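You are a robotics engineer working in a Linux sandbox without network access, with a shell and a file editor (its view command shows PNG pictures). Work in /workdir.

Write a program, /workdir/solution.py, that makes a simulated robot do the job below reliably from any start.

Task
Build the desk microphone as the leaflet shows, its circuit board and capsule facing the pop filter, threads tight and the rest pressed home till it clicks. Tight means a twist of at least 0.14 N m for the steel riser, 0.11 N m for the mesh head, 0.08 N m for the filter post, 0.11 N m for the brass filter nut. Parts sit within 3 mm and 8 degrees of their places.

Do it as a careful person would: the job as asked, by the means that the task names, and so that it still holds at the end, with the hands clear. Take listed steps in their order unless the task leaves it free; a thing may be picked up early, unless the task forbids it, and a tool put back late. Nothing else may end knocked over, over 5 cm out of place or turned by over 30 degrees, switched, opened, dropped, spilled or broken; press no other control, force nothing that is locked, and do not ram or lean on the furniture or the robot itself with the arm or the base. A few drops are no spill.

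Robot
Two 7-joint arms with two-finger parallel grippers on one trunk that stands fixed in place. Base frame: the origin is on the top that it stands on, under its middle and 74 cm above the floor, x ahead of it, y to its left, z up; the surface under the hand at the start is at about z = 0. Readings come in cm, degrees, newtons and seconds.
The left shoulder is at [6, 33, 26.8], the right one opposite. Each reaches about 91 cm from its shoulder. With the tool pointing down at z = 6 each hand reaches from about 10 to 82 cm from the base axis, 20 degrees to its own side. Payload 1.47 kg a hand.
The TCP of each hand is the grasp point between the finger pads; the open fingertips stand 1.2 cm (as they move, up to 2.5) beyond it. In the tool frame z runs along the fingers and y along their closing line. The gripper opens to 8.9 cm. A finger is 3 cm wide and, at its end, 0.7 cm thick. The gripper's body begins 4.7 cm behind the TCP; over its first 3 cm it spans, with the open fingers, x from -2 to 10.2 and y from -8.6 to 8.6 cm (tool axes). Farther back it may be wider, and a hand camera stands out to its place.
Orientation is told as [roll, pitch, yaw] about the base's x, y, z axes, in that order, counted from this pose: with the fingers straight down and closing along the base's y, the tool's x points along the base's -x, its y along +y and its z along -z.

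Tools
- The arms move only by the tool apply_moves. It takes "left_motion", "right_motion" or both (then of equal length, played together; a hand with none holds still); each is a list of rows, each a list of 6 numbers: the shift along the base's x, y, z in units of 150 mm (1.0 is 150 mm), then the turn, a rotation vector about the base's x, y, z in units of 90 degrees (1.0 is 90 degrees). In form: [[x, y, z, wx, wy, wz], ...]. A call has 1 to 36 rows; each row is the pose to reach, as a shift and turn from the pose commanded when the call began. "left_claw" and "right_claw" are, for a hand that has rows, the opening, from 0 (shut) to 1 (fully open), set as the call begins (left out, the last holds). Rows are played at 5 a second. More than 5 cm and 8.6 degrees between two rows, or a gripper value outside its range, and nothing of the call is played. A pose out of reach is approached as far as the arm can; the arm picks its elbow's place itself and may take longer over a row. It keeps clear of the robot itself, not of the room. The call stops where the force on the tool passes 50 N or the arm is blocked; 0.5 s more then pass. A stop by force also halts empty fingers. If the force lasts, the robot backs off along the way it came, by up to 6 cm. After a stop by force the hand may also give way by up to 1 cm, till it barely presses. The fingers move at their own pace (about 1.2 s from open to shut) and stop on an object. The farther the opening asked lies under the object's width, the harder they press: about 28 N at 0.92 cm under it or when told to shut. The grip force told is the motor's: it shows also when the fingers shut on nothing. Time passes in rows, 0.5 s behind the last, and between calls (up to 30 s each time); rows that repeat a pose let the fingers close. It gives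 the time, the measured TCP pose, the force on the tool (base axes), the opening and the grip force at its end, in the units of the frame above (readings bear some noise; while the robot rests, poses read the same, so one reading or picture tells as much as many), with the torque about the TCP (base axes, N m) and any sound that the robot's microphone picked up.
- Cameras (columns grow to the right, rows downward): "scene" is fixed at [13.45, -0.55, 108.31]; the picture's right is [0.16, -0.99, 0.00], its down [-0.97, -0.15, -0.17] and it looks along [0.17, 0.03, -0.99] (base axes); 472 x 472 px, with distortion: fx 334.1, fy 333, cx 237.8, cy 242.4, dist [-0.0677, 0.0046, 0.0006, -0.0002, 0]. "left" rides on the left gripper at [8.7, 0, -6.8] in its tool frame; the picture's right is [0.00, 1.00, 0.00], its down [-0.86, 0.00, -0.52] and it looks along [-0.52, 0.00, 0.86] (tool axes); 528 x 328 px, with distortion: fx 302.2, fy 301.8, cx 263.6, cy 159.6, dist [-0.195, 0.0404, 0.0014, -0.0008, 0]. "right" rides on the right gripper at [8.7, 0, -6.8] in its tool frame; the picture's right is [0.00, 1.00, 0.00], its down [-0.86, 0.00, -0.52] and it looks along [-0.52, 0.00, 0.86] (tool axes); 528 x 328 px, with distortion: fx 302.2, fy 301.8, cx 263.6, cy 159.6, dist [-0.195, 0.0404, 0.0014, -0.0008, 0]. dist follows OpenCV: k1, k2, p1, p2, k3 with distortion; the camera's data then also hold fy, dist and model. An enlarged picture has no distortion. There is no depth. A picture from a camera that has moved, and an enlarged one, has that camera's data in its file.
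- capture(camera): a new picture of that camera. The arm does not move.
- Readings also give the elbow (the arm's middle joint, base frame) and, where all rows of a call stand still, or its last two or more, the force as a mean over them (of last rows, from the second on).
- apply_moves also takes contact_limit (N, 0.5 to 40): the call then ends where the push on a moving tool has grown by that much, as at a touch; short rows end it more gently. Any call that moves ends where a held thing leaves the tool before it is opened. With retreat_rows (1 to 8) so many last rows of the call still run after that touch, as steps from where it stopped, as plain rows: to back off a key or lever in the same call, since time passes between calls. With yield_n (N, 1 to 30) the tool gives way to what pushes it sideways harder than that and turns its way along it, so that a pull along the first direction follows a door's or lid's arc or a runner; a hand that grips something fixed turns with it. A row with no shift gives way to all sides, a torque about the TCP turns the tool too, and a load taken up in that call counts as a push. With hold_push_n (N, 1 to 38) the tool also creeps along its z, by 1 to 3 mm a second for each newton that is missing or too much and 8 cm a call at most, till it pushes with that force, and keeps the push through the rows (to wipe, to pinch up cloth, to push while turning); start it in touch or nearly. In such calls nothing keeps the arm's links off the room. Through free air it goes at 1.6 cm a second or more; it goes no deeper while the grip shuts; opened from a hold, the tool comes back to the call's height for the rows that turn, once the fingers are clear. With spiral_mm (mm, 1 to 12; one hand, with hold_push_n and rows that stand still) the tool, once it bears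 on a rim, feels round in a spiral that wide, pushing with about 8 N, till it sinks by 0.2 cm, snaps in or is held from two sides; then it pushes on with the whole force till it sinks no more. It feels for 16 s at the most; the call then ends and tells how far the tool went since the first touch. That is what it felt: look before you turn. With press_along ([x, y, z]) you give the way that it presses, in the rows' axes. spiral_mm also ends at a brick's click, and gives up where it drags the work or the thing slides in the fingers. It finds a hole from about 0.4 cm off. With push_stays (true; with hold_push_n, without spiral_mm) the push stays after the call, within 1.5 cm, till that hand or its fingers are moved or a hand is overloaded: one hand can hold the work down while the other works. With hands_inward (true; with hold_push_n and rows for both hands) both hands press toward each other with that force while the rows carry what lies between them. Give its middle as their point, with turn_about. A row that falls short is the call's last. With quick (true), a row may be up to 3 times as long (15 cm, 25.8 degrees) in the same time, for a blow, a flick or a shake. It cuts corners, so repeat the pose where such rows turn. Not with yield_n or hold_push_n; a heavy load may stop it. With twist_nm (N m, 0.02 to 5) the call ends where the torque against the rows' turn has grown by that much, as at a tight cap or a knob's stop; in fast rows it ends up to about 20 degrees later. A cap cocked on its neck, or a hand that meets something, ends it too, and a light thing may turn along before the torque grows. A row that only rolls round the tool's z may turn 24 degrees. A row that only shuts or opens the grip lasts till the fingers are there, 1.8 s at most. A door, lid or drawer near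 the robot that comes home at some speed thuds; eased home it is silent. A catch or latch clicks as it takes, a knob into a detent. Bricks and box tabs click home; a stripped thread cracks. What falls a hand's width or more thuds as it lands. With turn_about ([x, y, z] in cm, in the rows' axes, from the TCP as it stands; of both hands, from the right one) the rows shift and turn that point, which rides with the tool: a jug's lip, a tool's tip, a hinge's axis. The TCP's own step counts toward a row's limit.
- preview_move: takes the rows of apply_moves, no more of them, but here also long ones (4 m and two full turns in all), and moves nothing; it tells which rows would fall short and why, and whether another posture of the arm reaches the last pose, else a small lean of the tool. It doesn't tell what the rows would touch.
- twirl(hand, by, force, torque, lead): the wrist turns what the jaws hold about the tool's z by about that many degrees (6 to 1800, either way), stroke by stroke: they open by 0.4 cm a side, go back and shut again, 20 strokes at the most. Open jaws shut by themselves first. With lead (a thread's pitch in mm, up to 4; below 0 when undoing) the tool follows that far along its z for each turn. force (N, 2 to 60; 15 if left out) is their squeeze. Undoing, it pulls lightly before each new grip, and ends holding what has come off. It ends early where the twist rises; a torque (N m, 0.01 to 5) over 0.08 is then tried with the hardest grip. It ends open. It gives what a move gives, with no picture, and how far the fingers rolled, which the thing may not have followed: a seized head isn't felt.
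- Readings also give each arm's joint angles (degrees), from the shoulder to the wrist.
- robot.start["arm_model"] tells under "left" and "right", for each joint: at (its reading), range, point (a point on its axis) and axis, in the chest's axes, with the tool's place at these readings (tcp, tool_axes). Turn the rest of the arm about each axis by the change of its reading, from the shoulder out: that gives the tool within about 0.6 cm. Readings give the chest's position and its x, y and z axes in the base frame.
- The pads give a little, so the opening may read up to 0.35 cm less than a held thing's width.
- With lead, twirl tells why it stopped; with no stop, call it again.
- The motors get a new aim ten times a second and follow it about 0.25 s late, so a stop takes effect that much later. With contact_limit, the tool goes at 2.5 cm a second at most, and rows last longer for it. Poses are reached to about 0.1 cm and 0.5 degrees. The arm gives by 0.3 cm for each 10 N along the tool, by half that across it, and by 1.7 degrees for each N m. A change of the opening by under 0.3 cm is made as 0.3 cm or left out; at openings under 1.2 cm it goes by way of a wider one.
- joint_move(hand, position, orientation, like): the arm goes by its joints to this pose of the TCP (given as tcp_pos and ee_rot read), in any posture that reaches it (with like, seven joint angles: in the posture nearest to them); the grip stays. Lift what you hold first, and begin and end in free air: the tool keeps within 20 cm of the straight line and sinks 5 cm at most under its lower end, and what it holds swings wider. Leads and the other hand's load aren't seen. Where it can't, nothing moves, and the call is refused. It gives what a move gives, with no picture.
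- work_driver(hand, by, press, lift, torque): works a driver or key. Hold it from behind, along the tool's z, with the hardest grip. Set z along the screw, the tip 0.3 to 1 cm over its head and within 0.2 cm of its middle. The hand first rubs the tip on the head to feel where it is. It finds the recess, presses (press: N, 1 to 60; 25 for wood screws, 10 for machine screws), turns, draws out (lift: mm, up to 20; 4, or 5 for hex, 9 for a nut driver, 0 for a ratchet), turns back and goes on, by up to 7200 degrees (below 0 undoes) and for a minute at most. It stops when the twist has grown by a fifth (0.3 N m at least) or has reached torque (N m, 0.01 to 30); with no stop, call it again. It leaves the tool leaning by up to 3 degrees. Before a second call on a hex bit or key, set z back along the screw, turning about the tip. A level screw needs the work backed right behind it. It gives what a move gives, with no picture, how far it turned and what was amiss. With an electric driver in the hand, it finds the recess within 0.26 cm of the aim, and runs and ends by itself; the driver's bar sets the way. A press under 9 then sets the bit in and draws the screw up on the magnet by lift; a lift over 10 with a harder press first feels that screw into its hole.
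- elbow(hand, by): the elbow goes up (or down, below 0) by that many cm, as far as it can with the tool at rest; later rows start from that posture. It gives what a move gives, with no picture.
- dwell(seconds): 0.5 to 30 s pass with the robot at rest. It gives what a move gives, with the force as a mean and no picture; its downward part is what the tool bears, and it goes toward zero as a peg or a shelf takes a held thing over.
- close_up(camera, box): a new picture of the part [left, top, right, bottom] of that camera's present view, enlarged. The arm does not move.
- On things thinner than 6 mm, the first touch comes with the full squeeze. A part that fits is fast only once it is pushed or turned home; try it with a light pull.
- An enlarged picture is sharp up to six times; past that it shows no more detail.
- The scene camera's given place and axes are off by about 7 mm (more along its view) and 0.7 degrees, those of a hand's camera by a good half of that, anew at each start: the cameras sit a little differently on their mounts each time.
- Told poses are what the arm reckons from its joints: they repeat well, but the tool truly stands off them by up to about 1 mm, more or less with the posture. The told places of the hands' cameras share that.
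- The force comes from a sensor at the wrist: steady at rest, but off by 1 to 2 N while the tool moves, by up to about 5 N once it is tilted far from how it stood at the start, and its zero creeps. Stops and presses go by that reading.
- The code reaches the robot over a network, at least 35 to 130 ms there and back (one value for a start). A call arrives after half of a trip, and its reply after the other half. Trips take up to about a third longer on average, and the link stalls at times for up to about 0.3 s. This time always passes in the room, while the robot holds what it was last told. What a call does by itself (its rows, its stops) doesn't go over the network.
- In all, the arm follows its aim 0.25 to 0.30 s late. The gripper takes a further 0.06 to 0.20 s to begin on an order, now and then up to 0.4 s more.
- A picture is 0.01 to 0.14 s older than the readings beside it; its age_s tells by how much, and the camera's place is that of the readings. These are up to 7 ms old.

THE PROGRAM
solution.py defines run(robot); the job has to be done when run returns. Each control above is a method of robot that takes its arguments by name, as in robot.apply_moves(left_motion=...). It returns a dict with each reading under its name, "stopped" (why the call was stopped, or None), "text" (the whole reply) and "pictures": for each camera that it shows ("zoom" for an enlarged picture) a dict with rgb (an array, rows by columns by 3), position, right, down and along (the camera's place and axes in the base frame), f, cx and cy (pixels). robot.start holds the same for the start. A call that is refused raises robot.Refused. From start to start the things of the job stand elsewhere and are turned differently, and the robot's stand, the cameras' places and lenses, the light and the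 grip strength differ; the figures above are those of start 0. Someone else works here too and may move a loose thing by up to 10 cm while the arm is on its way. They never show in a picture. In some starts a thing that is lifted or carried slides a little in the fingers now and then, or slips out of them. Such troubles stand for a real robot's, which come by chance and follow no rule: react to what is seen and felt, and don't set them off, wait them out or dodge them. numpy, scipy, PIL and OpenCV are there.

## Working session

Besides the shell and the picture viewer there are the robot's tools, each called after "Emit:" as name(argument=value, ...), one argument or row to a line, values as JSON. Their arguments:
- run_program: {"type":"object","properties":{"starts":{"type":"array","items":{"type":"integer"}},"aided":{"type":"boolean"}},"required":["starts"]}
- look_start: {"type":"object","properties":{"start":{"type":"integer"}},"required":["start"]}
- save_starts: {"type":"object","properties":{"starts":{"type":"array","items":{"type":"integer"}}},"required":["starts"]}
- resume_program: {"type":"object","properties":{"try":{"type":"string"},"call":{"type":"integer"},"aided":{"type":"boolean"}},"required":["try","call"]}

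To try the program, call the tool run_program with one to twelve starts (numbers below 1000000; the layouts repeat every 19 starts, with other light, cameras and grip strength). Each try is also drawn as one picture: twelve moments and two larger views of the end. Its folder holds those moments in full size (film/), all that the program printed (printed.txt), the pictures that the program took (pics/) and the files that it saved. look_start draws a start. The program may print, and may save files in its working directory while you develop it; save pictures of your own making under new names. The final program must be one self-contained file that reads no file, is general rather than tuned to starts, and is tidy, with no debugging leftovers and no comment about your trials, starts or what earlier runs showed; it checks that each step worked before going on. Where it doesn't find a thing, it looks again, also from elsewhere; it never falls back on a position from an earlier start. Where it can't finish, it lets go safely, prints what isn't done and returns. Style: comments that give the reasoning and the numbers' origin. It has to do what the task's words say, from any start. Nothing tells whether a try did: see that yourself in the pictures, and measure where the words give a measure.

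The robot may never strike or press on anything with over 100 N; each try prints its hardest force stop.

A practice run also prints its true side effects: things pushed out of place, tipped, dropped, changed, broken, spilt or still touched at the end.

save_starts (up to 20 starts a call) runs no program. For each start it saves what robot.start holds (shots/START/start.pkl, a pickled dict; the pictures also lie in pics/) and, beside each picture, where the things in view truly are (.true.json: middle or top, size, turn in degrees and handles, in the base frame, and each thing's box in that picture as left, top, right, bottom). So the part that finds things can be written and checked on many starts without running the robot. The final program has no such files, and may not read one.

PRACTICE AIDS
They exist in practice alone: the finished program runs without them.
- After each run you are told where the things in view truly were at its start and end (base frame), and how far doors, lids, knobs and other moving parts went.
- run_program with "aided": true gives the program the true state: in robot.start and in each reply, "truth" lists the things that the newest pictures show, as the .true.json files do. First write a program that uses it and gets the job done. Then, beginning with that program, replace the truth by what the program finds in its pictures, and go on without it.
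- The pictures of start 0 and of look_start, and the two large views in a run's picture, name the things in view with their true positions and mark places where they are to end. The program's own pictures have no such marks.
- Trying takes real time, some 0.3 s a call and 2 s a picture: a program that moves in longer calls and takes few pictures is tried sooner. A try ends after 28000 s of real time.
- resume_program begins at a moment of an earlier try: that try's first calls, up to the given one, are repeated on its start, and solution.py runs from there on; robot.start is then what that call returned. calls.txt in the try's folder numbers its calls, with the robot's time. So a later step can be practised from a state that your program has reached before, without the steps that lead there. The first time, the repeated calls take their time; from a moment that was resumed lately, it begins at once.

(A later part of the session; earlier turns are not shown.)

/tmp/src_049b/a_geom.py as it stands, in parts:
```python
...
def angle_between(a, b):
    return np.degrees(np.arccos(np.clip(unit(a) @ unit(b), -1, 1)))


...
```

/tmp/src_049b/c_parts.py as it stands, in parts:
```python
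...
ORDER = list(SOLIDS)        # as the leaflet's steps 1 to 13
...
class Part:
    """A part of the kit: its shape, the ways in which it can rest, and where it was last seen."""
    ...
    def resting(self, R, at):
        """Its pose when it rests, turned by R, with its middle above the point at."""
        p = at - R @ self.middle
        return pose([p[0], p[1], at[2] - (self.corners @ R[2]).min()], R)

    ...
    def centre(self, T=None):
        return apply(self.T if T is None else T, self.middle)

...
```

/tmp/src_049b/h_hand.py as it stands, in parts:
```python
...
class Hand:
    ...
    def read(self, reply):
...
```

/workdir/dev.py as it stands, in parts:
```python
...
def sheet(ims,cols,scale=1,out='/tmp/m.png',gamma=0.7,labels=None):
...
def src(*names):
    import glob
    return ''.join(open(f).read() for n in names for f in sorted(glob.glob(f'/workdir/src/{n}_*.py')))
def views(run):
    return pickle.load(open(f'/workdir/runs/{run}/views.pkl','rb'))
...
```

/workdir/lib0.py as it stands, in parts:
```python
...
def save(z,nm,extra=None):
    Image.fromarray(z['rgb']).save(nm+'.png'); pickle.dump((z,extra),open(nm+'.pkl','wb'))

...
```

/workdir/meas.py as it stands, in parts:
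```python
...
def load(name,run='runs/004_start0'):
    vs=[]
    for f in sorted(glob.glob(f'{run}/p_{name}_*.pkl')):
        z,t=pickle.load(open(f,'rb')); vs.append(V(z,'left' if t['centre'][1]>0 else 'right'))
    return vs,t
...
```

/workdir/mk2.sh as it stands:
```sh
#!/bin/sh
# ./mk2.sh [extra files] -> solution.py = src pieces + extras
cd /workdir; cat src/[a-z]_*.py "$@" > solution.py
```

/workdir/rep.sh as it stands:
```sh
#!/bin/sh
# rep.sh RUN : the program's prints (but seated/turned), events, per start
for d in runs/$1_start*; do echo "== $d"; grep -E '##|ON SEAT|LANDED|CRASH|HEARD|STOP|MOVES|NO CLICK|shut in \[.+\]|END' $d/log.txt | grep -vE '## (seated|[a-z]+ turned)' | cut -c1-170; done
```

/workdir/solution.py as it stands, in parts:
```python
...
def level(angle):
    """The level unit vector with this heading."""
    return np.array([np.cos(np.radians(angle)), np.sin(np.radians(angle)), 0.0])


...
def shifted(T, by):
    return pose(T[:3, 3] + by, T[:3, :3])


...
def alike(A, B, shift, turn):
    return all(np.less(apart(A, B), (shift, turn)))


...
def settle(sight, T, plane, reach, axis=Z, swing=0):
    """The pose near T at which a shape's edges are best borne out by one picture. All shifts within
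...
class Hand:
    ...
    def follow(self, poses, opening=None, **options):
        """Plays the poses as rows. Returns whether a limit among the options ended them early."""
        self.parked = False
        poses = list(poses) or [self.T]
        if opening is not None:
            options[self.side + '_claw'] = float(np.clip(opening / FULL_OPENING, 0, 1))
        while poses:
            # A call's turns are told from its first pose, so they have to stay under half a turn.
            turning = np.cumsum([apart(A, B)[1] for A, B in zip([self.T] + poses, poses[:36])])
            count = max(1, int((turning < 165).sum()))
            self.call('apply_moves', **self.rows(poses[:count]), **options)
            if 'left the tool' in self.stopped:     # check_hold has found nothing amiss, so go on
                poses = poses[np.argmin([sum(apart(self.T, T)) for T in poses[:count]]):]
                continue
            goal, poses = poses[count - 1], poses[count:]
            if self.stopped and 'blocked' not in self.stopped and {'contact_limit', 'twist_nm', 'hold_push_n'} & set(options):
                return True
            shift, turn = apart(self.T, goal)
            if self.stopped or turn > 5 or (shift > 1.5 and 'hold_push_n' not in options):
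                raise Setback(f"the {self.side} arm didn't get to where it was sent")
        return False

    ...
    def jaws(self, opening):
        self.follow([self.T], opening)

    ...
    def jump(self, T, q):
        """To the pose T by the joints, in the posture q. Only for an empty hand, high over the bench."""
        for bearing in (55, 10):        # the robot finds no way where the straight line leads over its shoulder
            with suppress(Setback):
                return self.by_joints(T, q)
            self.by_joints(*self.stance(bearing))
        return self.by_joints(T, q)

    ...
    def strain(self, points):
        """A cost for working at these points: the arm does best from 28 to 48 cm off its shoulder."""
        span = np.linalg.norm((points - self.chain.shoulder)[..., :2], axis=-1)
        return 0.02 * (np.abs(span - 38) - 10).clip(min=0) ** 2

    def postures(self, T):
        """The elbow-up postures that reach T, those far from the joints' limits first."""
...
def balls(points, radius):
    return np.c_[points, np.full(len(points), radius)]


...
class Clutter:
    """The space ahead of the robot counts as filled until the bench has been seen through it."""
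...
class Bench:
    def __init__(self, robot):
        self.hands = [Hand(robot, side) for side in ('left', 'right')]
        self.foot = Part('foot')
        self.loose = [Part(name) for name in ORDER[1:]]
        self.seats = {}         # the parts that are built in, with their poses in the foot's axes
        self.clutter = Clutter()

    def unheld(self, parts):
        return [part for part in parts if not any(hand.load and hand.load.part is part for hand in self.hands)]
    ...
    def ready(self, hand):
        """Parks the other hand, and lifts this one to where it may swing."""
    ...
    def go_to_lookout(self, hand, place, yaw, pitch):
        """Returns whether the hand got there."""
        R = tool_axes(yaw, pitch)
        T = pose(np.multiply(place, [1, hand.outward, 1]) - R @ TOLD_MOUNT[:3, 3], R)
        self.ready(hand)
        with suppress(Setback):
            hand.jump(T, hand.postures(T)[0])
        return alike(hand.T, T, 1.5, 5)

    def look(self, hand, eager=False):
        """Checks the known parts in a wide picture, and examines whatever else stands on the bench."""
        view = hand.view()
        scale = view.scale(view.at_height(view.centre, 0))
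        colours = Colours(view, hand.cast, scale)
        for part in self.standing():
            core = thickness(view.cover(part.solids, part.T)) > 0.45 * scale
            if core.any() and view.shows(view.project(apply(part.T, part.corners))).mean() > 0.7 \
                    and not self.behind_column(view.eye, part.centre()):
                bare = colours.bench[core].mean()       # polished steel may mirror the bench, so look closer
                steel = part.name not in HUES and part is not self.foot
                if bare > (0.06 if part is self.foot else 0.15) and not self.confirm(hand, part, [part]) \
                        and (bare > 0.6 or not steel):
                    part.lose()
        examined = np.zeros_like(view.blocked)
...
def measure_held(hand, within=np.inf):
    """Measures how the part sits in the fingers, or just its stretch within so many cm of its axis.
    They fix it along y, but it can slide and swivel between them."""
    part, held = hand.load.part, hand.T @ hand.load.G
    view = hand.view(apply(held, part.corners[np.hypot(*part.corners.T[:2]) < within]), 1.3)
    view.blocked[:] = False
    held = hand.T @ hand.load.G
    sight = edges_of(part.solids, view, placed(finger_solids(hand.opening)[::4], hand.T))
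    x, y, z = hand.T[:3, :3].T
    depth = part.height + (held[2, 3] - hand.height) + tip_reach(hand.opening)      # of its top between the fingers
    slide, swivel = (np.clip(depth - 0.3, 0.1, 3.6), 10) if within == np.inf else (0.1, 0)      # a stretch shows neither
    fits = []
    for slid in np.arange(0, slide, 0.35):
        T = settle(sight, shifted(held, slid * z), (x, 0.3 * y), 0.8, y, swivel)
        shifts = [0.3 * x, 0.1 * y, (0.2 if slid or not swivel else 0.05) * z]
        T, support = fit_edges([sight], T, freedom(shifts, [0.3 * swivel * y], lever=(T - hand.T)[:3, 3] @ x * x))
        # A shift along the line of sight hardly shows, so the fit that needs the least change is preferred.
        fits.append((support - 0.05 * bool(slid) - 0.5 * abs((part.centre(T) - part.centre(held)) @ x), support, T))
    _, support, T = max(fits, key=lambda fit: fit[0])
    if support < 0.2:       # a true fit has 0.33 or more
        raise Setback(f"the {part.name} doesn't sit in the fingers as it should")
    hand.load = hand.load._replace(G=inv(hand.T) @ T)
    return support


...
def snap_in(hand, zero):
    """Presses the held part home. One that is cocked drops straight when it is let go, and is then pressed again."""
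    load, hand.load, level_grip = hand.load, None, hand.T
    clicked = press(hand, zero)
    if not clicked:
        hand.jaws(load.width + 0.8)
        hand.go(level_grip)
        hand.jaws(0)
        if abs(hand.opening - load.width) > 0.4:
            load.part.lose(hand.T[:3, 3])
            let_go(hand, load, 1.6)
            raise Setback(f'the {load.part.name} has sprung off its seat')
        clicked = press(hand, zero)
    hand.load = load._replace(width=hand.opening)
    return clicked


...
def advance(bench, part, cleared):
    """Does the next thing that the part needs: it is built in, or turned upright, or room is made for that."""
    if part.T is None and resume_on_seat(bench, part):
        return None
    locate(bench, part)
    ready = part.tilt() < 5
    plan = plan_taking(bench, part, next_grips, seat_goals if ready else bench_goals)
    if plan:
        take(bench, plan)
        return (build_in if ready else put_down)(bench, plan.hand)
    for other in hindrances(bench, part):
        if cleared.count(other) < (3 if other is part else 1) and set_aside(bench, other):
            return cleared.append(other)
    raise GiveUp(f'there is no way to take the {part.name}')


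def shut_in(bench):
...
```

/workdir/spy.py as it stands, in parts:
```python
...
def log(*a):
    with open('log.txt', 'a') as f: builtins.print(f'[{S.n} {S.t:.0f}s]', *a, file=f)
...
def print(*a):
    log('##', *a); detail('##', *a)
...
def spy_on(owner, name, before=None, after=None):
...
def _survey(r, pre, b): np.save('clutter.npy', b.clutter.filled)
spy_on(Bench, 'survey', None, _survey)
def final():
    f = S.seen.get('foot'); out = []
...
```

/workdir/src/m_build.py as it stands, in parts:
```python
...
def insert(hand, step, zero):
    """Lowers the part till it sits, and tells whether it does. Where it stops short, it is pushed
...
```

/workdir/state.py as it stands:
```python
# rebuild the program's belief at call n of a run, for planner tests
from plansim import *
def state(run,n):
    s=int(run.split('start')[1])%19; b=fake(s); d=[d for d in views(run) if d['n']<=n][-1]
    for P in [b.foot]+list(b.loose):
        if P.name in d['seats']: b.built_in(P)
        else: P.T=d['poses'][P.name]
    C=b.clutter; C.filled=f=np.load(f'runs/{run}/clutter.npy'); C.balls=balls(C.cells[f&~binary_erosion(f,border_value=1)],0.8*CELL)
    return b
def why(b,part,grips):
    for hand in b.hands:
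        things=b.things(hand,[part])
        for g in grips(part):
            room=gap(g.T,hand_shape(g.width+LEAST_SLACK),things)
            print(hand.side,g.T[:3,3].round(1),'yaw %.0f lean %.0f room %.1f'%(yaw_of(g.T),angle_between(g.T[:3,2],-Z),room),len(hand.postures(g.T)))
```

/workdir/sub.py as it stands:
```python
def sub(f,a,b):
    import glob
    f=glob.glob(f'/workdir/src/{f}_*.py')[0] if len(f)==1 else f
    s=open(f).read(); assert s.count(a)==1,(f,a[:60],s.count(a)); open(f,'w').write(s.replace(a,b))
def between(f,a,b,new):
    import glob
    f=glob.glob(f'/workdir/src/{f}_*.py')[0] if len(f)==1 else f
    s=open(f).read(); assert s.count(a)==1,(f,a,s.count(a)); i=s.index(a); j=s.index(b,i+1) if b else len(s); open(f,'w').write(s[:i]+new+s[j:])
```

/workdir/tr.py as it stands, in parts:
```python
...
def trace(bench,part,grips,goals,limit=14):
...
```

```bash
cd /workdir && cat > /tmp/t2.py <<'E'
from dev import *
exec(src(*'abc'))
R=pickle.load(open('/tmp/heldfits.pkl','rb')); P={n:Part(n) for n in ORDER[1:]}
def errs(r,T):
    p=P[r['name']]; A=r['T0'][:3,:3]
    e=(p.centre(T)-r['truth']['centre'])@A
    tip=e[0]+((T[:3,3]-p.centre(T))@A[:,0] if r['truth']['tilt']<=1 and r['name']!='filter' else 0)
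    return np.array([tip,e[1],e[2]])
def ev(label,modes,ps=0.05,px=0.5,pt=0,pm=0,show=False):
    E=[]
    for r in R:
        p=P[r['name']]; x=r['T0'][:3,0]
        def sc(f):
            return f[2]-ps*bool(f[0])-px*abs((p.centre(f[3])-p.centre(r['held']))@x)-pt*angle_between(f[3][:3,2],r['held'][:3,2])-pm*(f[1]==0)
        f=max((f for f in r['fits'] if modes(f)),key=sc); e=errs(r,f[3]); E.append(e)
        if show and (abs(e[0])>0.27 or abs(e[1])>0.25 or abs(e[2])>0.3): print('  ',r['run'],r['n'],r['name'],e.round(2),'before',errs(r,r['held']).round(2),'tilt',round(angle_between(f[3][:3,2],Z),1),r['truth']['tilt'],'slid %.2f mode %d sup %.2f'%f[:3])
    E=np.abs(E); print(label,'x>.2 %d x>.3 %d y>.25 %d z>.2 %d z>.3 %d'%((E[:,0]>.2).sum(),(E[:,0]>.3).sum(),(E[:,1]>.25).sum(),(E[:,2]>.2).sum(),(E[:,2]>.3).sum()),'rms',np.sqrt((E**2).mean(0)).round(3))
ev('now',lambda f:f[1]==0,show=True)
ev('near only',lambda f:f[1]==1)
ev('both',lambda f:True)
ev('+near0',lambda f:f[1]==0 or f[0]==0)
for pt in (0.005,0.01,0.02):
  for px in (0.3,0.5,0.8): ev(f'both pt {pt} px {px}',lambda f:True,pt=pt,px=px)
ev('both',lambda f:True,pt=0.01,show=True)
E
OMP_NUM_THREADS=1 timeout 570 python3 -c "import sys; sys.path.insert(0,'.'); exec(open('/tmp/t2.py').read())"
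```

```text
   037_start13 235 mount [ 15.76  -0.77 -10.02] before [ 15.81  -0.77 -10.37] tilt 0.6 0 slid 0.35 mode 0 sup 0.00
   037_start4 742 filter [ 0.39 -0.09 -0.47] before [ 0.42 -0.07 -0.61] tilt 10.5 0 slid 0.00 mode 0 sup 0.36
   037_start4 771 filter [ 0.34 -0.04 -0.47] before [ 0.27 -0.05 -0.57] tilt 10.1 0 slid 0.00 mode 0 sup 0.38
   039_start12 426 capsule [-0.43 -0.13 -0.04] before [ 0.03 -0.06 -0.03] tilt 2.7 0 slid 0.00 mode 0 sup 0.27
   039_start12 624 post [-0.05 -0.1  -0.35] before [-0.02 -0.06 -0.36] tilt 1.3 0 slid 0.00 mode 0 sup 0.52
   039_start13 624 filter [-0.27  0.05  0.14] before [-0.17  0.06  0.06] tilt 1.1 1 slid 0.00 mode 0 sup 0.54
   039_start14 445 capsule [-0.22 -0.02  0.42] before [0.06 0.01 0.02] tilt 2.2 0 slid 0.35 mode 0 sup 0.39
   039_start7 278 board [-0.31 -0.07  0.06] before [-0.19 -0.06  0.06] tilt 0.8 0 slid 0.00 mode 0 sup 0.45
   039_start7 662 filter [ 0.43  0.01 -0.52] before [ 0.66  0.06 -0.69] tilt 7.3 1 slid 0.00 mode 0 sup 0.44
   039_start7 691 filter [ 0.45  0.02 -0.57] before [ 0.69  0.02 -0.75] tilt 7.1 0 slid 0.00 mode 0 sup 0.44
   044_start23 606 post [-0.05  0.05  0.36] before [ 0.1   0.1  -0.76] tilt 0.7 1 slid 1.05 mode 0 sup 0.50
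   044_start29 139 riser [ 0.07 -0.3   0.01] before [ 0.1  -0.05  0.03] tilt 1.7 0 slid 0.00 mode 0 sup 0.52
   047_start44 199 mount [-0.19 -0.06  0.35] before [-0.15 -0.06 -0.01] tilt 0.3 0 slid 0.35 mode 0 sup 0.64
   047_start44 319 frame [-0.18  0.07  0.33] before [-0.07  0.06  0.05] tilt 0.1 0 slid 0.35 mode 0 sup 0.54
   047_start46 198 riser [-0.37 -0.06  0.63] before [-0.28 -0.05  0.67] tilt 2.4 0 slid 0.00 mode 0 sup 0.34
   048_start38 923 filter [ 0.2   0.06 -0.44] before [ 0.22  0.08 -0.51] tilt 3.2 10 slid 0.00 mode 0 sup 0.42
   048_start43 570 ring [-0.43  0.1   0.74] before [0.03 0.06 0.73] tilt 7.0 18 slid 0.00 mode 0 sup 0.14
   048_start43 823 filter [ 0.1   0.02 -0.31] before [ 0.35  0.02 -0.39] tilt 5.8 10 slid 0.00 mode 0 sup 0.50
   048_start44 230 mount [-0.17 -0.02  0.39] before [ 0.01 -0.01  0.11] tilt 0.3 0 slid 0.35 mode 0 sup 0.65
   049_start51 634 ring [-0.29  0.25  0.75] before [-0.07  0.06  0.76] tilt 3.5 21 slid 0.00 mode 0 sup 0.14
   049_start54 524 deck [-0.02  0.08  0.32] before [ 0.16  0.09 -0.02] tilt 0.5 1 slid 0.35 mode 0 sup 0.62
   049_start54 722 head [-0.16  0.02  0.34] before [-0.22  0.02 -0.07] tilt 0.7 1 slid 0.35 mode 0 sup 0.47
   049_start54 832 post [-0.57  0.05  0.99] before [ 0.02  0.1  -0.09] tilt 4.0 1 slid 1.05 mode 0 sup 0.46
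   049_start57 816 ring [-0.33  0.05  0.92] before [0.18 0.   0.91] tilt 6.7 23 slid 0.00 mode 0 sup 0.10
   049_start66 1029 filter [ 0.33  0.1  -0.39] before [ 0.77  0.13 -0.38] tilt 1.4 11 slid 0.00 mode 0 sup 0.44
   050_start81 376 capsule [-0.26  0.08  0.52] before [0.02 0.16 0.1 ] tilt 4.3 0 slid 0.35 mode 0 sup 0.43
now x>.2 39 x>.3 12 y>.25 3 z>.2 29 z>.3 22 rms [0.606 0.079 0.396]
near only x>.2 30 x>.3 9 y>.25 2 z>.2 24 z>.3 17 rms [0.606 0.078 0.406]
both x>.2 28 x>.3 9 y>.25 2 z>.2 25 z>.3 17 rms [0.606 0.078 0.406]
+near0 x>.2 29 x>.3 8 y>.25 2 z>.2 30 z>.3 23 rms [0.606 0.077 0.408]
both pt 0.005 px 0.3 x>.2 28 x>.3 8 y>.25 2 z>.2 26 z>.3 20 rms [0.605 0.077 0.407]
both pt 0.005 px 0.5 x>.2 30 x>.3 9 y>.25 2 z>.2 24 z>.3 17 rms [0.606 0.078 0.406]
both pt 0.005 px 0.8 x>.2 30 x>.3 10 y>.25 2 z>.2 26 z>.3 19 rms [0.607 0.078 0.409]
both pt 0.01 px 0.3 x>.2 28 x>.3 8 y>.25 2 z>.2 26 z>.3 20 rms [0.605 0.077 0.407]
both pt 0.01 px 0.5 x>.2 30 x>.3 9 y>.25 2 z>.2 24 z>.3 17 rms [0.606 0.078 0.406]
both pt 0.01 px 0.8 x>.2 30 x>.3 10 y>.25 2 z>.2 26 z>.3 19 rms [0.607 0.078 0.409]
both pt 0.02 px 0.3 x>.2 31 x>.3 9 y>.25 2 z>.2 28 z>.3 21 rms [0.606 0.077 0.408]
both pt 0.02 px 0.5 x>.2 30 x>.3 9 y>.25 2 z>.2 24 z>.3 17 rms [0.606 0.077 0.406]
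both pt 0.02 px 0.8 x>.2 30 x>.3 10 y>.25 2 z>.2 24 z>.3 19 rms [0.607 0.078 0.412]
   037_start13 235 mount [ 15.77  -0.72 -10.37] before [ 15.81  -0.77 -10.37] tilt 0.4 0 slid 0.00 mode 1 sup -0.01
   037_start4 742 filter [ 0.39 -0.09 -0.47] before [ 0.42 -0.07 -0.61] tilt 10.5 0 slid 0.00 mode 0 sup 0.36
   039_start12 624 post [ 0.01 -0.09 -0.39] before [-0.02 -0.06 -0.36] tilt 1.1 0 slid 0.00 mode 1 sup 0.47
   039_start15 583 post [ 0.3  -0.05 -0.39] before [ 0.27 -0.03 -0.4 ] tilt 1.3 0 slid 0.00 mode 1 sup 0.47
   039_start7 278 board [-0.3  -0.07  0.05] before [-0.19 -0.06  0.06] tilt 0.7 0 slid 0.00 mode 1 sup 0.45
   039_start7 662 filter [ 0.62  0.05 -0.71] before [ 0.66  0.06 -0.69] tilt 10.0 1 slid 0.00 mode 1 sup 0.41
   039_start7 691 filter [ 0.61  0.04 -0.77] before [ 0.69  0.02 -0.75] tilt 9.5 0 slid 0.00 mode 1 sup 0.40
   044_start29 139 riser [ 0.07 -0.31  0.  ] before [ 0.1  -0.05  0.03] tilt 1.6 0 slid 0.00 mode 1 sup 0.52
   047_start44 199 mount [-0.19 -0.06  0.35] before [-0.15 -0.06 -0.01] tilt 0.3 0 slid 0.35 mode 0 sup 0.64
   047_start44 319 frame [-0.18  0.07  0.33] before [-0.07  0.06  0.05] tilt 0.1 0 slid 0.35 mode 1 sup 0.54
   047_start46 198 riser [-0.34 -0.06  0.64] before [-0.28 -0.05  0.67] tilt 1.6 0 slid 0.00 mode 1 sup 0.34
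   048_start38 923 filter [ 0.2   0.06 -0.44] before [ 0.22  0.08 -0.51] tilt 3.2 10 slid 0.00 mode 0 sup 0.42
   048_start41 817 filter [ 0.54 -0.08 -0.08] before [ 0.58 -0.05 -0.47] tilt 2.2 11 slid 0.35 mode 1 sup 0.32
   048_start43 570 ring [-0.15  0.07  0.72] before [0.03 0.06 0.73] tilt 0.6 18 slid 0.00 mode 1 sup 0.14
   048_start43 823 filter [ 0.18  0.02 -0.41] before [ 0.35  0.02 -0.39] tilt 3.4 10 slid 0.00 mode 1 sup 0.50
   048_start44 230 mount [-0.17 -0.02  0.39] before [ 0.01 -0.01  0.11] tilt 0.3 0 slid 0.35 mode 0 sup 0.65
   049_start51 634 ring [-0.06  0.09  0.76] before [-0.07  0.06  0.76] tilt 0.4 21 slid 0.00 mode 1 sup 0.12
   049_start54 524 deck [-0.02  0.08  0.32] before [ 0.16  0.09 -0.02] tilt 0.5 1 slid 0.35 mode 0 sup 0.62
   049_start54 722 head [-0.16  0.02  0.34] before [-0.22  0.02 -0.07] tilt 0.7 1 slid 0.35 mode 0 sup 0.47
   049_start57 816 ring [-0.09 -0.07  0.92] before [0.18 0.   0.91] tilt 1.1 23 slid 0.00 mode 1 sup 0.09
   049_start66 1029 filter [ 0.66  0.1  -0.05] before [ 0.77  0.13 -0.38] tilt 2.9 11 slid 0.35 mode 1 sup 0.36
both x>.2 30 x>.3 9 y>.25 2 z>.2 24 z>.3 17 rms [0.606 0.078 0.406]
```

```bash
cd /workdir && for f in runs/03[4-9]_*/log.txt runs/04*/log.txt runs/05*/log.txt; do awk -v f=$f '/TAKE/{p=$4} /inserted/{ins=$0} /NO CLICK/{print f,p,substr(ins,1,100); getline; print "      ->",substr($0,1,100)}' $f; done; grep -h "inserted" runs/044_*/log.txt runs/050_*/log.txt | awk '{print $4,$6}' | sort | uniq -c; cat >> /tmp/t2.py <<'E'
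print()
for ps in (0.05,0.08,0.11,0.15): ev(f'ps {ps}',lambda f:True,ps=ps)
E
OMP_NUM_THREADS=1 timeout 570 python3 -c "import sys; sys.path.insert(0,'.'); exec(open('/tmp/t2.py').read())" | tail -4
```

```text
runs/037_start13/log.txt mount [188 334s]    inserted True in 8 calls; z -0.05 [-0.02  0.    0.05] tilt 0.5/4
      -> [232 390s]    NO CLICK
runs/050_start81/log.txt capsule [382 631s]    inserted True in 3 calls; z 0.23 [-0.43  0.03  0.49] tilt 0.3/4 yaw 0.2
      -> [401 654s]    HEARD heard: thud build_in/snap_in
      1 True 10
    186 True 3
     64 True 4
     15 True 6
      1 True 7
      1 True 8
ps 0.05 x>.2 28 x>.3 9 y>.25 2 z>.2 25 z>.3 17 rms [0.606 0.078 0.406]
ps 0.08 x>.2 29 x>.3 10 y>.25 2 z>.2 27 z>.3 20 rms [0.606 0.078 0.407]
ps 0.11 x>.2 28 x>.3 8 y>.25 2 z>.2 30 z>.3 23 rms [0.606 0.078 0.408]
ps 0.15 x>.2 31 x>.3 9 y>.25 2 z>.2 31 z>.3 24 rms [0.606 0.077 0.409]
```

```bash
cd /workdir && run() { OMP_NUM_THREADS=1 timeout 500 python3 -c "import sys; sys.path.insert(0,'.'); exec(open('$1').read())"; }
cat > /tmp/e.py <<'E'
from sub import *
sub('m',"""    for slid in np.arange(0, slide, 0.35):
        T = settle(sight, shifted(held, slid * z), (x, 0.3 * y), 0.8, y, swivel)
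""","""    for slid, (reach, swing) in product(np.arange(0, slide, 0.35), ((0.8, swivel), (0.25, 0))):
        T = settle(sight, shifted(held, slid * z), (x, 0.25 / reach * y), reach, y, swing)
""")
sub('m',"""    if not clicked:
        hand.jaws(load.width + 0.8)""","""    if not clicked and load.part.name != 'capsule':     # which could topple off its stud
        hand.jaws(load.width + 0.8)""")
sub('h',"""            if self.stopped or turn > 5 or (shift > 1.5 and 'hold_push_n' not in options):""",
"""            if self.stopped or (turn > 15 if 'hold_push_n' in options else turn > 5 or shift > 1.5):""")
sub('j',"""        self.clutter = Clutter()
""","""        self.clutter = Clutter()
        self.circled = []       # the places that have been looked at from all sides
""")
sub('j',"""        self.ready(hand)
        with suppress(Setback):
            hand.jump(T, hand.postures(T)[0])
        return alike(hand.T, T, 1.5, 5)
""","""        self.ready(hand)
        for q in hand.postures(T)[:1]:
            with suppress(Setback):
                hand.jump(T, q)
        return alike(hand.T, T, 1.5, 5)

    def look_round(self, place):
        \"\"\"Space that hasn't been seen through counts as filled, so looking at a tight place from all sides
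        may show more room there. Returns whether that was worth a try.\"\"\"
        if cdist([place], self.clutter.balls[:, :3]).min() > 20 or any(np.linalg.norm(place - seen) < 8 for seen in self.circled):
            return False
        self.circled.append(place)
        hand = min(self.hands, key=lambda hand: hand.strain(place))
        for bearing in range(0, 360, 45):
            eye = np.clip(place + 22 * level(bearing), [25, -74, 48], [74, 74, 48])     # it stays over the bench
            if self.go_to_lookout(hand, eye * [1, hand.outward, 1], bearing + 180, 15):
                self.look(hand)
        return True
""")
sub('n',"""            return cleared.append(other)
""","""            return cleared.append(other)
        if bench.look_round(part.centre()):
            return None
""")
s=open('spy.py').read()
s=s.replace("spy_on(Bench, 'survey', None, _survey)","""spy_on(Bench, 'survey', None, _survey)
spy_on(Bench, 'look_round', None, lambda r, pre, b, p: r and (log('   LOOKED ROUND', p.round()), np.save('clutter.npy', b.clutter.filled)))""")
open('spy.py','w').write(s)
E
run /tmp/e.py; sed -i 's/ON SEAT|/ON SEAT|ROUND|/' rep.sh; ./mk2.sh spy.py; python3 -m py_compile solution.py && echo ok
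```

```text
ok
```

Emit:
run_program(
  starts=[84],
  aided=true,
)

```text
start 84: the program ran to its end; ended at 1697 s after 964 calls; force stops 0; side effects: none; picture: runs/051_start84/film.png
truly, at the start (base frame, cm): cast microphone foot middle [36.5, 10.7, 1.4], turned -107.0 degrees; circuit board middle [50.3, 44.7, 2.0], turned 59.0 degrees; blue body sleeve middle [35.1, 25.7, 2.5], turned -94.0 degrees; red trim ring middle [25.1, 26.5, 0.3], turned 70.0 degrees; pop filter middle [61.4, -11.4, 3.9], turned -34.0 degrees; steel riser middle [45.1, 37.8, 1.1], turned 2.0 degrees; shock mount middle [49.3, 53.7, 1.3], turned 77.0 degrees; microphone frame middle [43.3, 29.1, 2.0], turned 177.0 degrees; copper capsule deck middle [49.8, 4.5, 1.4], turned -177.0 degrees; gold capsule middle [53.8, -19.7, 0.7], turned 62.0 degrees; mesh head middle [34.8, -2.7, 2.1], turned -2.0 degrees; filter post middle [51.2, -1.6, 7.2], turned -67.0 degrees; brass filter nut middle [24.3, 6.1, 0.7], turned 103.0 degrees; leaflet middle [67.3, 30.7, 13.3], turned -88.0 degrees
truly, at the end (base frame, cm): cast microphone foot middle [36.5, 10.7, 1.4], turned -107.0 degrees; blue body sleeve middle [36.1, 12.9, 11.8], turned 159.0 degrees; red trim ring middle [36.1, 12.8, 14.9], turned -51.0 degrees; pop filter middle [35.4, 4.8, 17.7], turned -106.0 degrees; steel riser middle [36.1, 12.8, 4.1], turned 39.0 degrees; shock mount middle [36.1, 12.8, 6.9], turned -27.0 degrees; microphone frame middle [36.1, 12.8, 10.6], turned 71.0 degrees; mesh head middle [36.1, 12.8, 17.9], turned 70.0 degrees; filter post middle [39.1, 3.7, 8.8], turned -88.0 degrees; brass filter nut middle [39.1, 3.7, 15.6], turned 119.0 degrees
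truly, parts that move: solder station heat knob turns from 0 (shut) to 270 (open) degrees: 0 at the start, 0 to 0 on the way, 0 at the end
```

```bash
cd /workdir; ./rep.sh 051; grep -E "TAKE|ROUND" runs/051_start84/log.txt | head -12 | cut -c1-150; cat > /tmp/t.py <<'E'
from tr import *
b=state('051_start84',173); p=[p for p in b.loose if p.name=='mount'][0]
p.T=p.resting(np.eye(3),np.array([57.9,57.7,0]))
trace(b,p,next_grips,seat_goals,4); trace(b,p,shifting_grips,bench_goals,6)
f=b.clutter.filled; c=b.clutter.cells
H=(f*c[...,2]).max(2)
xs=c[:,0,0,0]; ys=c[0,:,0,1]
print('    ',' '.join('%2d'%y for y in ys if 30<y<76))
for i,x in enumerate(xs):
    if 48<x<76: print('%4.1f'%x,' '.join('%2d'%h if h else ' .' for h,y in zip(H[i],ys) if 30<y<76))
V=views('051_start84')
sheet([cv2.imdecode(d['jpg'],1) for d in V if d['f'][0]<320 and d['tag'].endswith('look_round/look')][-8:],3,0.75)
E
OMP_NUM_THREADS=1 timeout 500 python3 -c "import sys; sys.path.insert(0,'.'); exec(open('/tmp/t.py').read())"
```

```text
== runs/051_start84
[104 168s]    STOP stopped in row 7 (left hand): the held thing left the tool; the commanded pose is now the measured one build_in/carry
[105 170s] ## Setback: the riser slipped out of the fingers.
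[187 319s]    MOVES mount [49.3, 53.7, 1.3] -> [55.1, 59.9, 1.3] tilt 0 take
[190 324s] ## Setback: the jaws missed the mount.
[212 383s]    LOOKED ROUND [55. 60.  1.]
[913 1617s]    MOVES filter [35.7, 5.6, 17.6] -> [35.3, 4.8, 17.7] tilt 1 build_in/make_fast/square_filter
[964 1697s] END real 1928 s cpu 144 s 162 views
[47 62s] TAKE riser left shifting_grips at [45.3 37.8  2.6] yaw -177 lean 0 w 2.20/4.00
[65 103s] TAKE riser left next_grips at [38.  42.1  3. ] yaw -57 lean 24 w 2.20/4.00
[87 147s] TAKE riser left next_grips at [38. 42.  4.] yaw -168 lean 0 w 2.20/4.00
[111 176s] TAKE riser left next_grips at [38.  41.8  4. ] yaw -160 lean 0 w 2.20/4.00
[175 299s] TAKE mount left next_grips at [49.3 53.7  3.9] yaw -230 lean 0 w 4.60/6.40
[212 383s]    LOOKED ROUND [55. 60.  1.]
[215 385s] TAKE mount left next_grips at [55.2 59.9  3.9] yaw 70 lean 0 w 4.60/6.40
[249 441s] TAKE frame right next_grips at [44.1 29.1  3. ] yaw -3 lean 24 w 3.90/5.08
[264 479s] TAKE frame left shifting_grips at [45.3 29.1  2.8] yaw -183 lean 0 w 3.90/5.70
[286 523s] TAKE frame left next_grips at [37.6 39.7  3. ] yaw -243 lean 24 w 3.88/5.68
[309 566s] TAKE frame left next_grips at [38.  39.   5.2] yaw -244 lean 0 w 3.20/5.00
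[344 617s] TAKE board left next_grips at [50.3 44.7  2.7] yaw -30 lean 0 w 1.60/3.40
7 options [(1.5, 'r', -40, 0, 0), (1.5, 'l', -40, 0, 1), (1.4, 'r', -50, 0, 0), (1.4, 'l', -50, 0, 1), (0.9, 'r', 80, 0, 0), (0.9, 'r', -30, 0, 0), (0.9, 'l', 80, 0, 1), (0.9, 'l', -30, 0, 1)]
left yaw -40 lean 0 room 1.5 [-25.  34.  -0. 103.   0.  43. 115.] ['ok goals 30 carry True']
left yaw -50 lean 0 room 1.4 [-25.  34.  -0. 103.   0.  43. 105.] ['ok goals 30 carry True']
left yaw -30 lean 0 room 0.9 [-25.  34.  -0. 103.   0.  43. 125.] ['ok goals 30 carry True']
left yaw 80 lean 0 room 0.9 [ -25.   34.   -0.  103.    0.   43. -125.] ['ok goals 30 carry True']
13 options [(0.4, 'r', 60, 20, 0), (0.4, 'r', 60, 20, 0), (0.4, 'r', 60, 0, 0), (0.4, 'r', 60, 0, 0), (0.4, 'r', -30, 0, 0), (0.4, 'r', -30, 0, 0), (0.4, 'r', -180, 40, 0), (0.4, 'l', 60, 20, 1)]
left yaw -30 lean 0 room 0.4 [-25.  36.  -0. 103.   0.  41. 125.] ['ok goals 30 carry True']
left yaw -30 lean 0 room 0.4 [-25.  35.  -0. 103.   0.  42. 125.] ['ok goals 30 carry True']
left yaw 60 lean 0 room 0.4 [ -26.   37.   -0.  101.    0.   42. -146.] ['ok goals 30 carry True']
left yaw -30 lean 0 room 0.2 [-25.  37.  -0. 101.   0.  42. 125.] ['ok goals 30 carry True']
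left yaw 60 lean 0 room 0.4 [ -26.   36.   -0.  101.    0.   43. -146.] ['ok goals 30 carry True']
left yaw -30 lean 0 room 0.2 [-25.  36.  -0. 101.   0.  43. 125.] ['ok goals 30 carry True']
     31 33 34 36 37 39 40 42 43 45 46 48 49 51 52 54 55 57 58 60 61 63 64 66 67 69 70 72 73 75
48.5  .  .  .  .  .  .  .  .  .  .  .  .  .  .  .  .  .  .  .  .  .  .  .  .  .  .  .  .  .  .
50.0  .  .  .  .  .  .  .  .  .  .  .  .  .  .  .  .  .  .  .  .  .  .  .  .  .  .  .  .  .  .
51.5  .  .  .  .  .  .  .  .  .  .  .  .  .  .  .  .  .  .  .  .  .  .  .  .  .  .  .  .  .  .
53.0  .  .  .  .  .  .  .  .  .  .  .  .  .  .  .  .  .  .  .  .  .  .  .  .  .  .  .  .  .  .
54.5  .  .  .  .  .  .  .  .  .  .  .  .  .  .  .  .  .  .  .  .  .  .  .  .  .  8  8  7  7  7
56.0  .  .  .  .  .  .  .  .  .  .  .  .  .  .  .  .  .  .  .  .  .  .  .  . 10 11 10 11 10 10
57.5  1  .  1  1  1  1  1  1  1  2  2  2  2  2  .  .  .  .  .  .  .  .  .  . 11 13 13 13 13 13
59.0  5  4  5  5  5  5  5  5  5  5  7  7  5  5  .  .  .  .  .  .  .  .  .  . 11 13 13 13 13 13
60.5  8  8 10  8 10 10 10 10 10 10 10 10  8  7  .  .  .  .  .  .  .  .  .  . 11 13 13 13 13 13
62.0 13 13 13 13 13 13 13 14 14 14 13 11 11 10  .  .  .  .  .  .  .  .  .  . 11 13 13 13 13 13
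63.5 17 17 17 17 17 17 17 17 17 17 16 14 19 13  .  .  .  .  .  .  .  .  .  . 13 13 13 13 13 13
65.0 26 26 26 22 22 22 22 22 20 22 22 22 22 17  .  .  .  .  .  .  .  .  .  . 13 13 13 13 13 13
66.5 26 26 26 26 25 25 25 26 26 26 26 26 25 20 13  .  .  .  .  .  .  .  .  . 13 13 13 13 13 13
68.0 26 26 26 26 26 26 26 26 26 26 26 26 26 22 17  .  .  .  .  .  .  .  .  . 13 13 13 13 13 13
69.5 26 26 26 26 26 26 26 26 26 26 26 26 26 25 20 14  .  .  .  .  .  .  .  . 13 13 13 13 13 13
71.0 26 26 26 26 26 26 26 26 26 26 26 26 26 26 23 19  .  .  .  .  .  .  .  . 13 13 13 13 13 13
72.5 26 26 26 26 26 26 26 26 26 26 26 26 25 23 19 20  .  .  .  .  .  .  .  . 13 13 13 13 13 13
74.0 26 26 26 26 26 26 26 13 13 13 13 13 13  8  7  .  .  .  .  .  .  .  . 13 13 13 13 13 13 13
75.5 26 26 26 26 25 25 11 13 10 10  8  8  8  7  .  .  .  .  .  .  .  .  . 13 13 13 13 13 13 13
```

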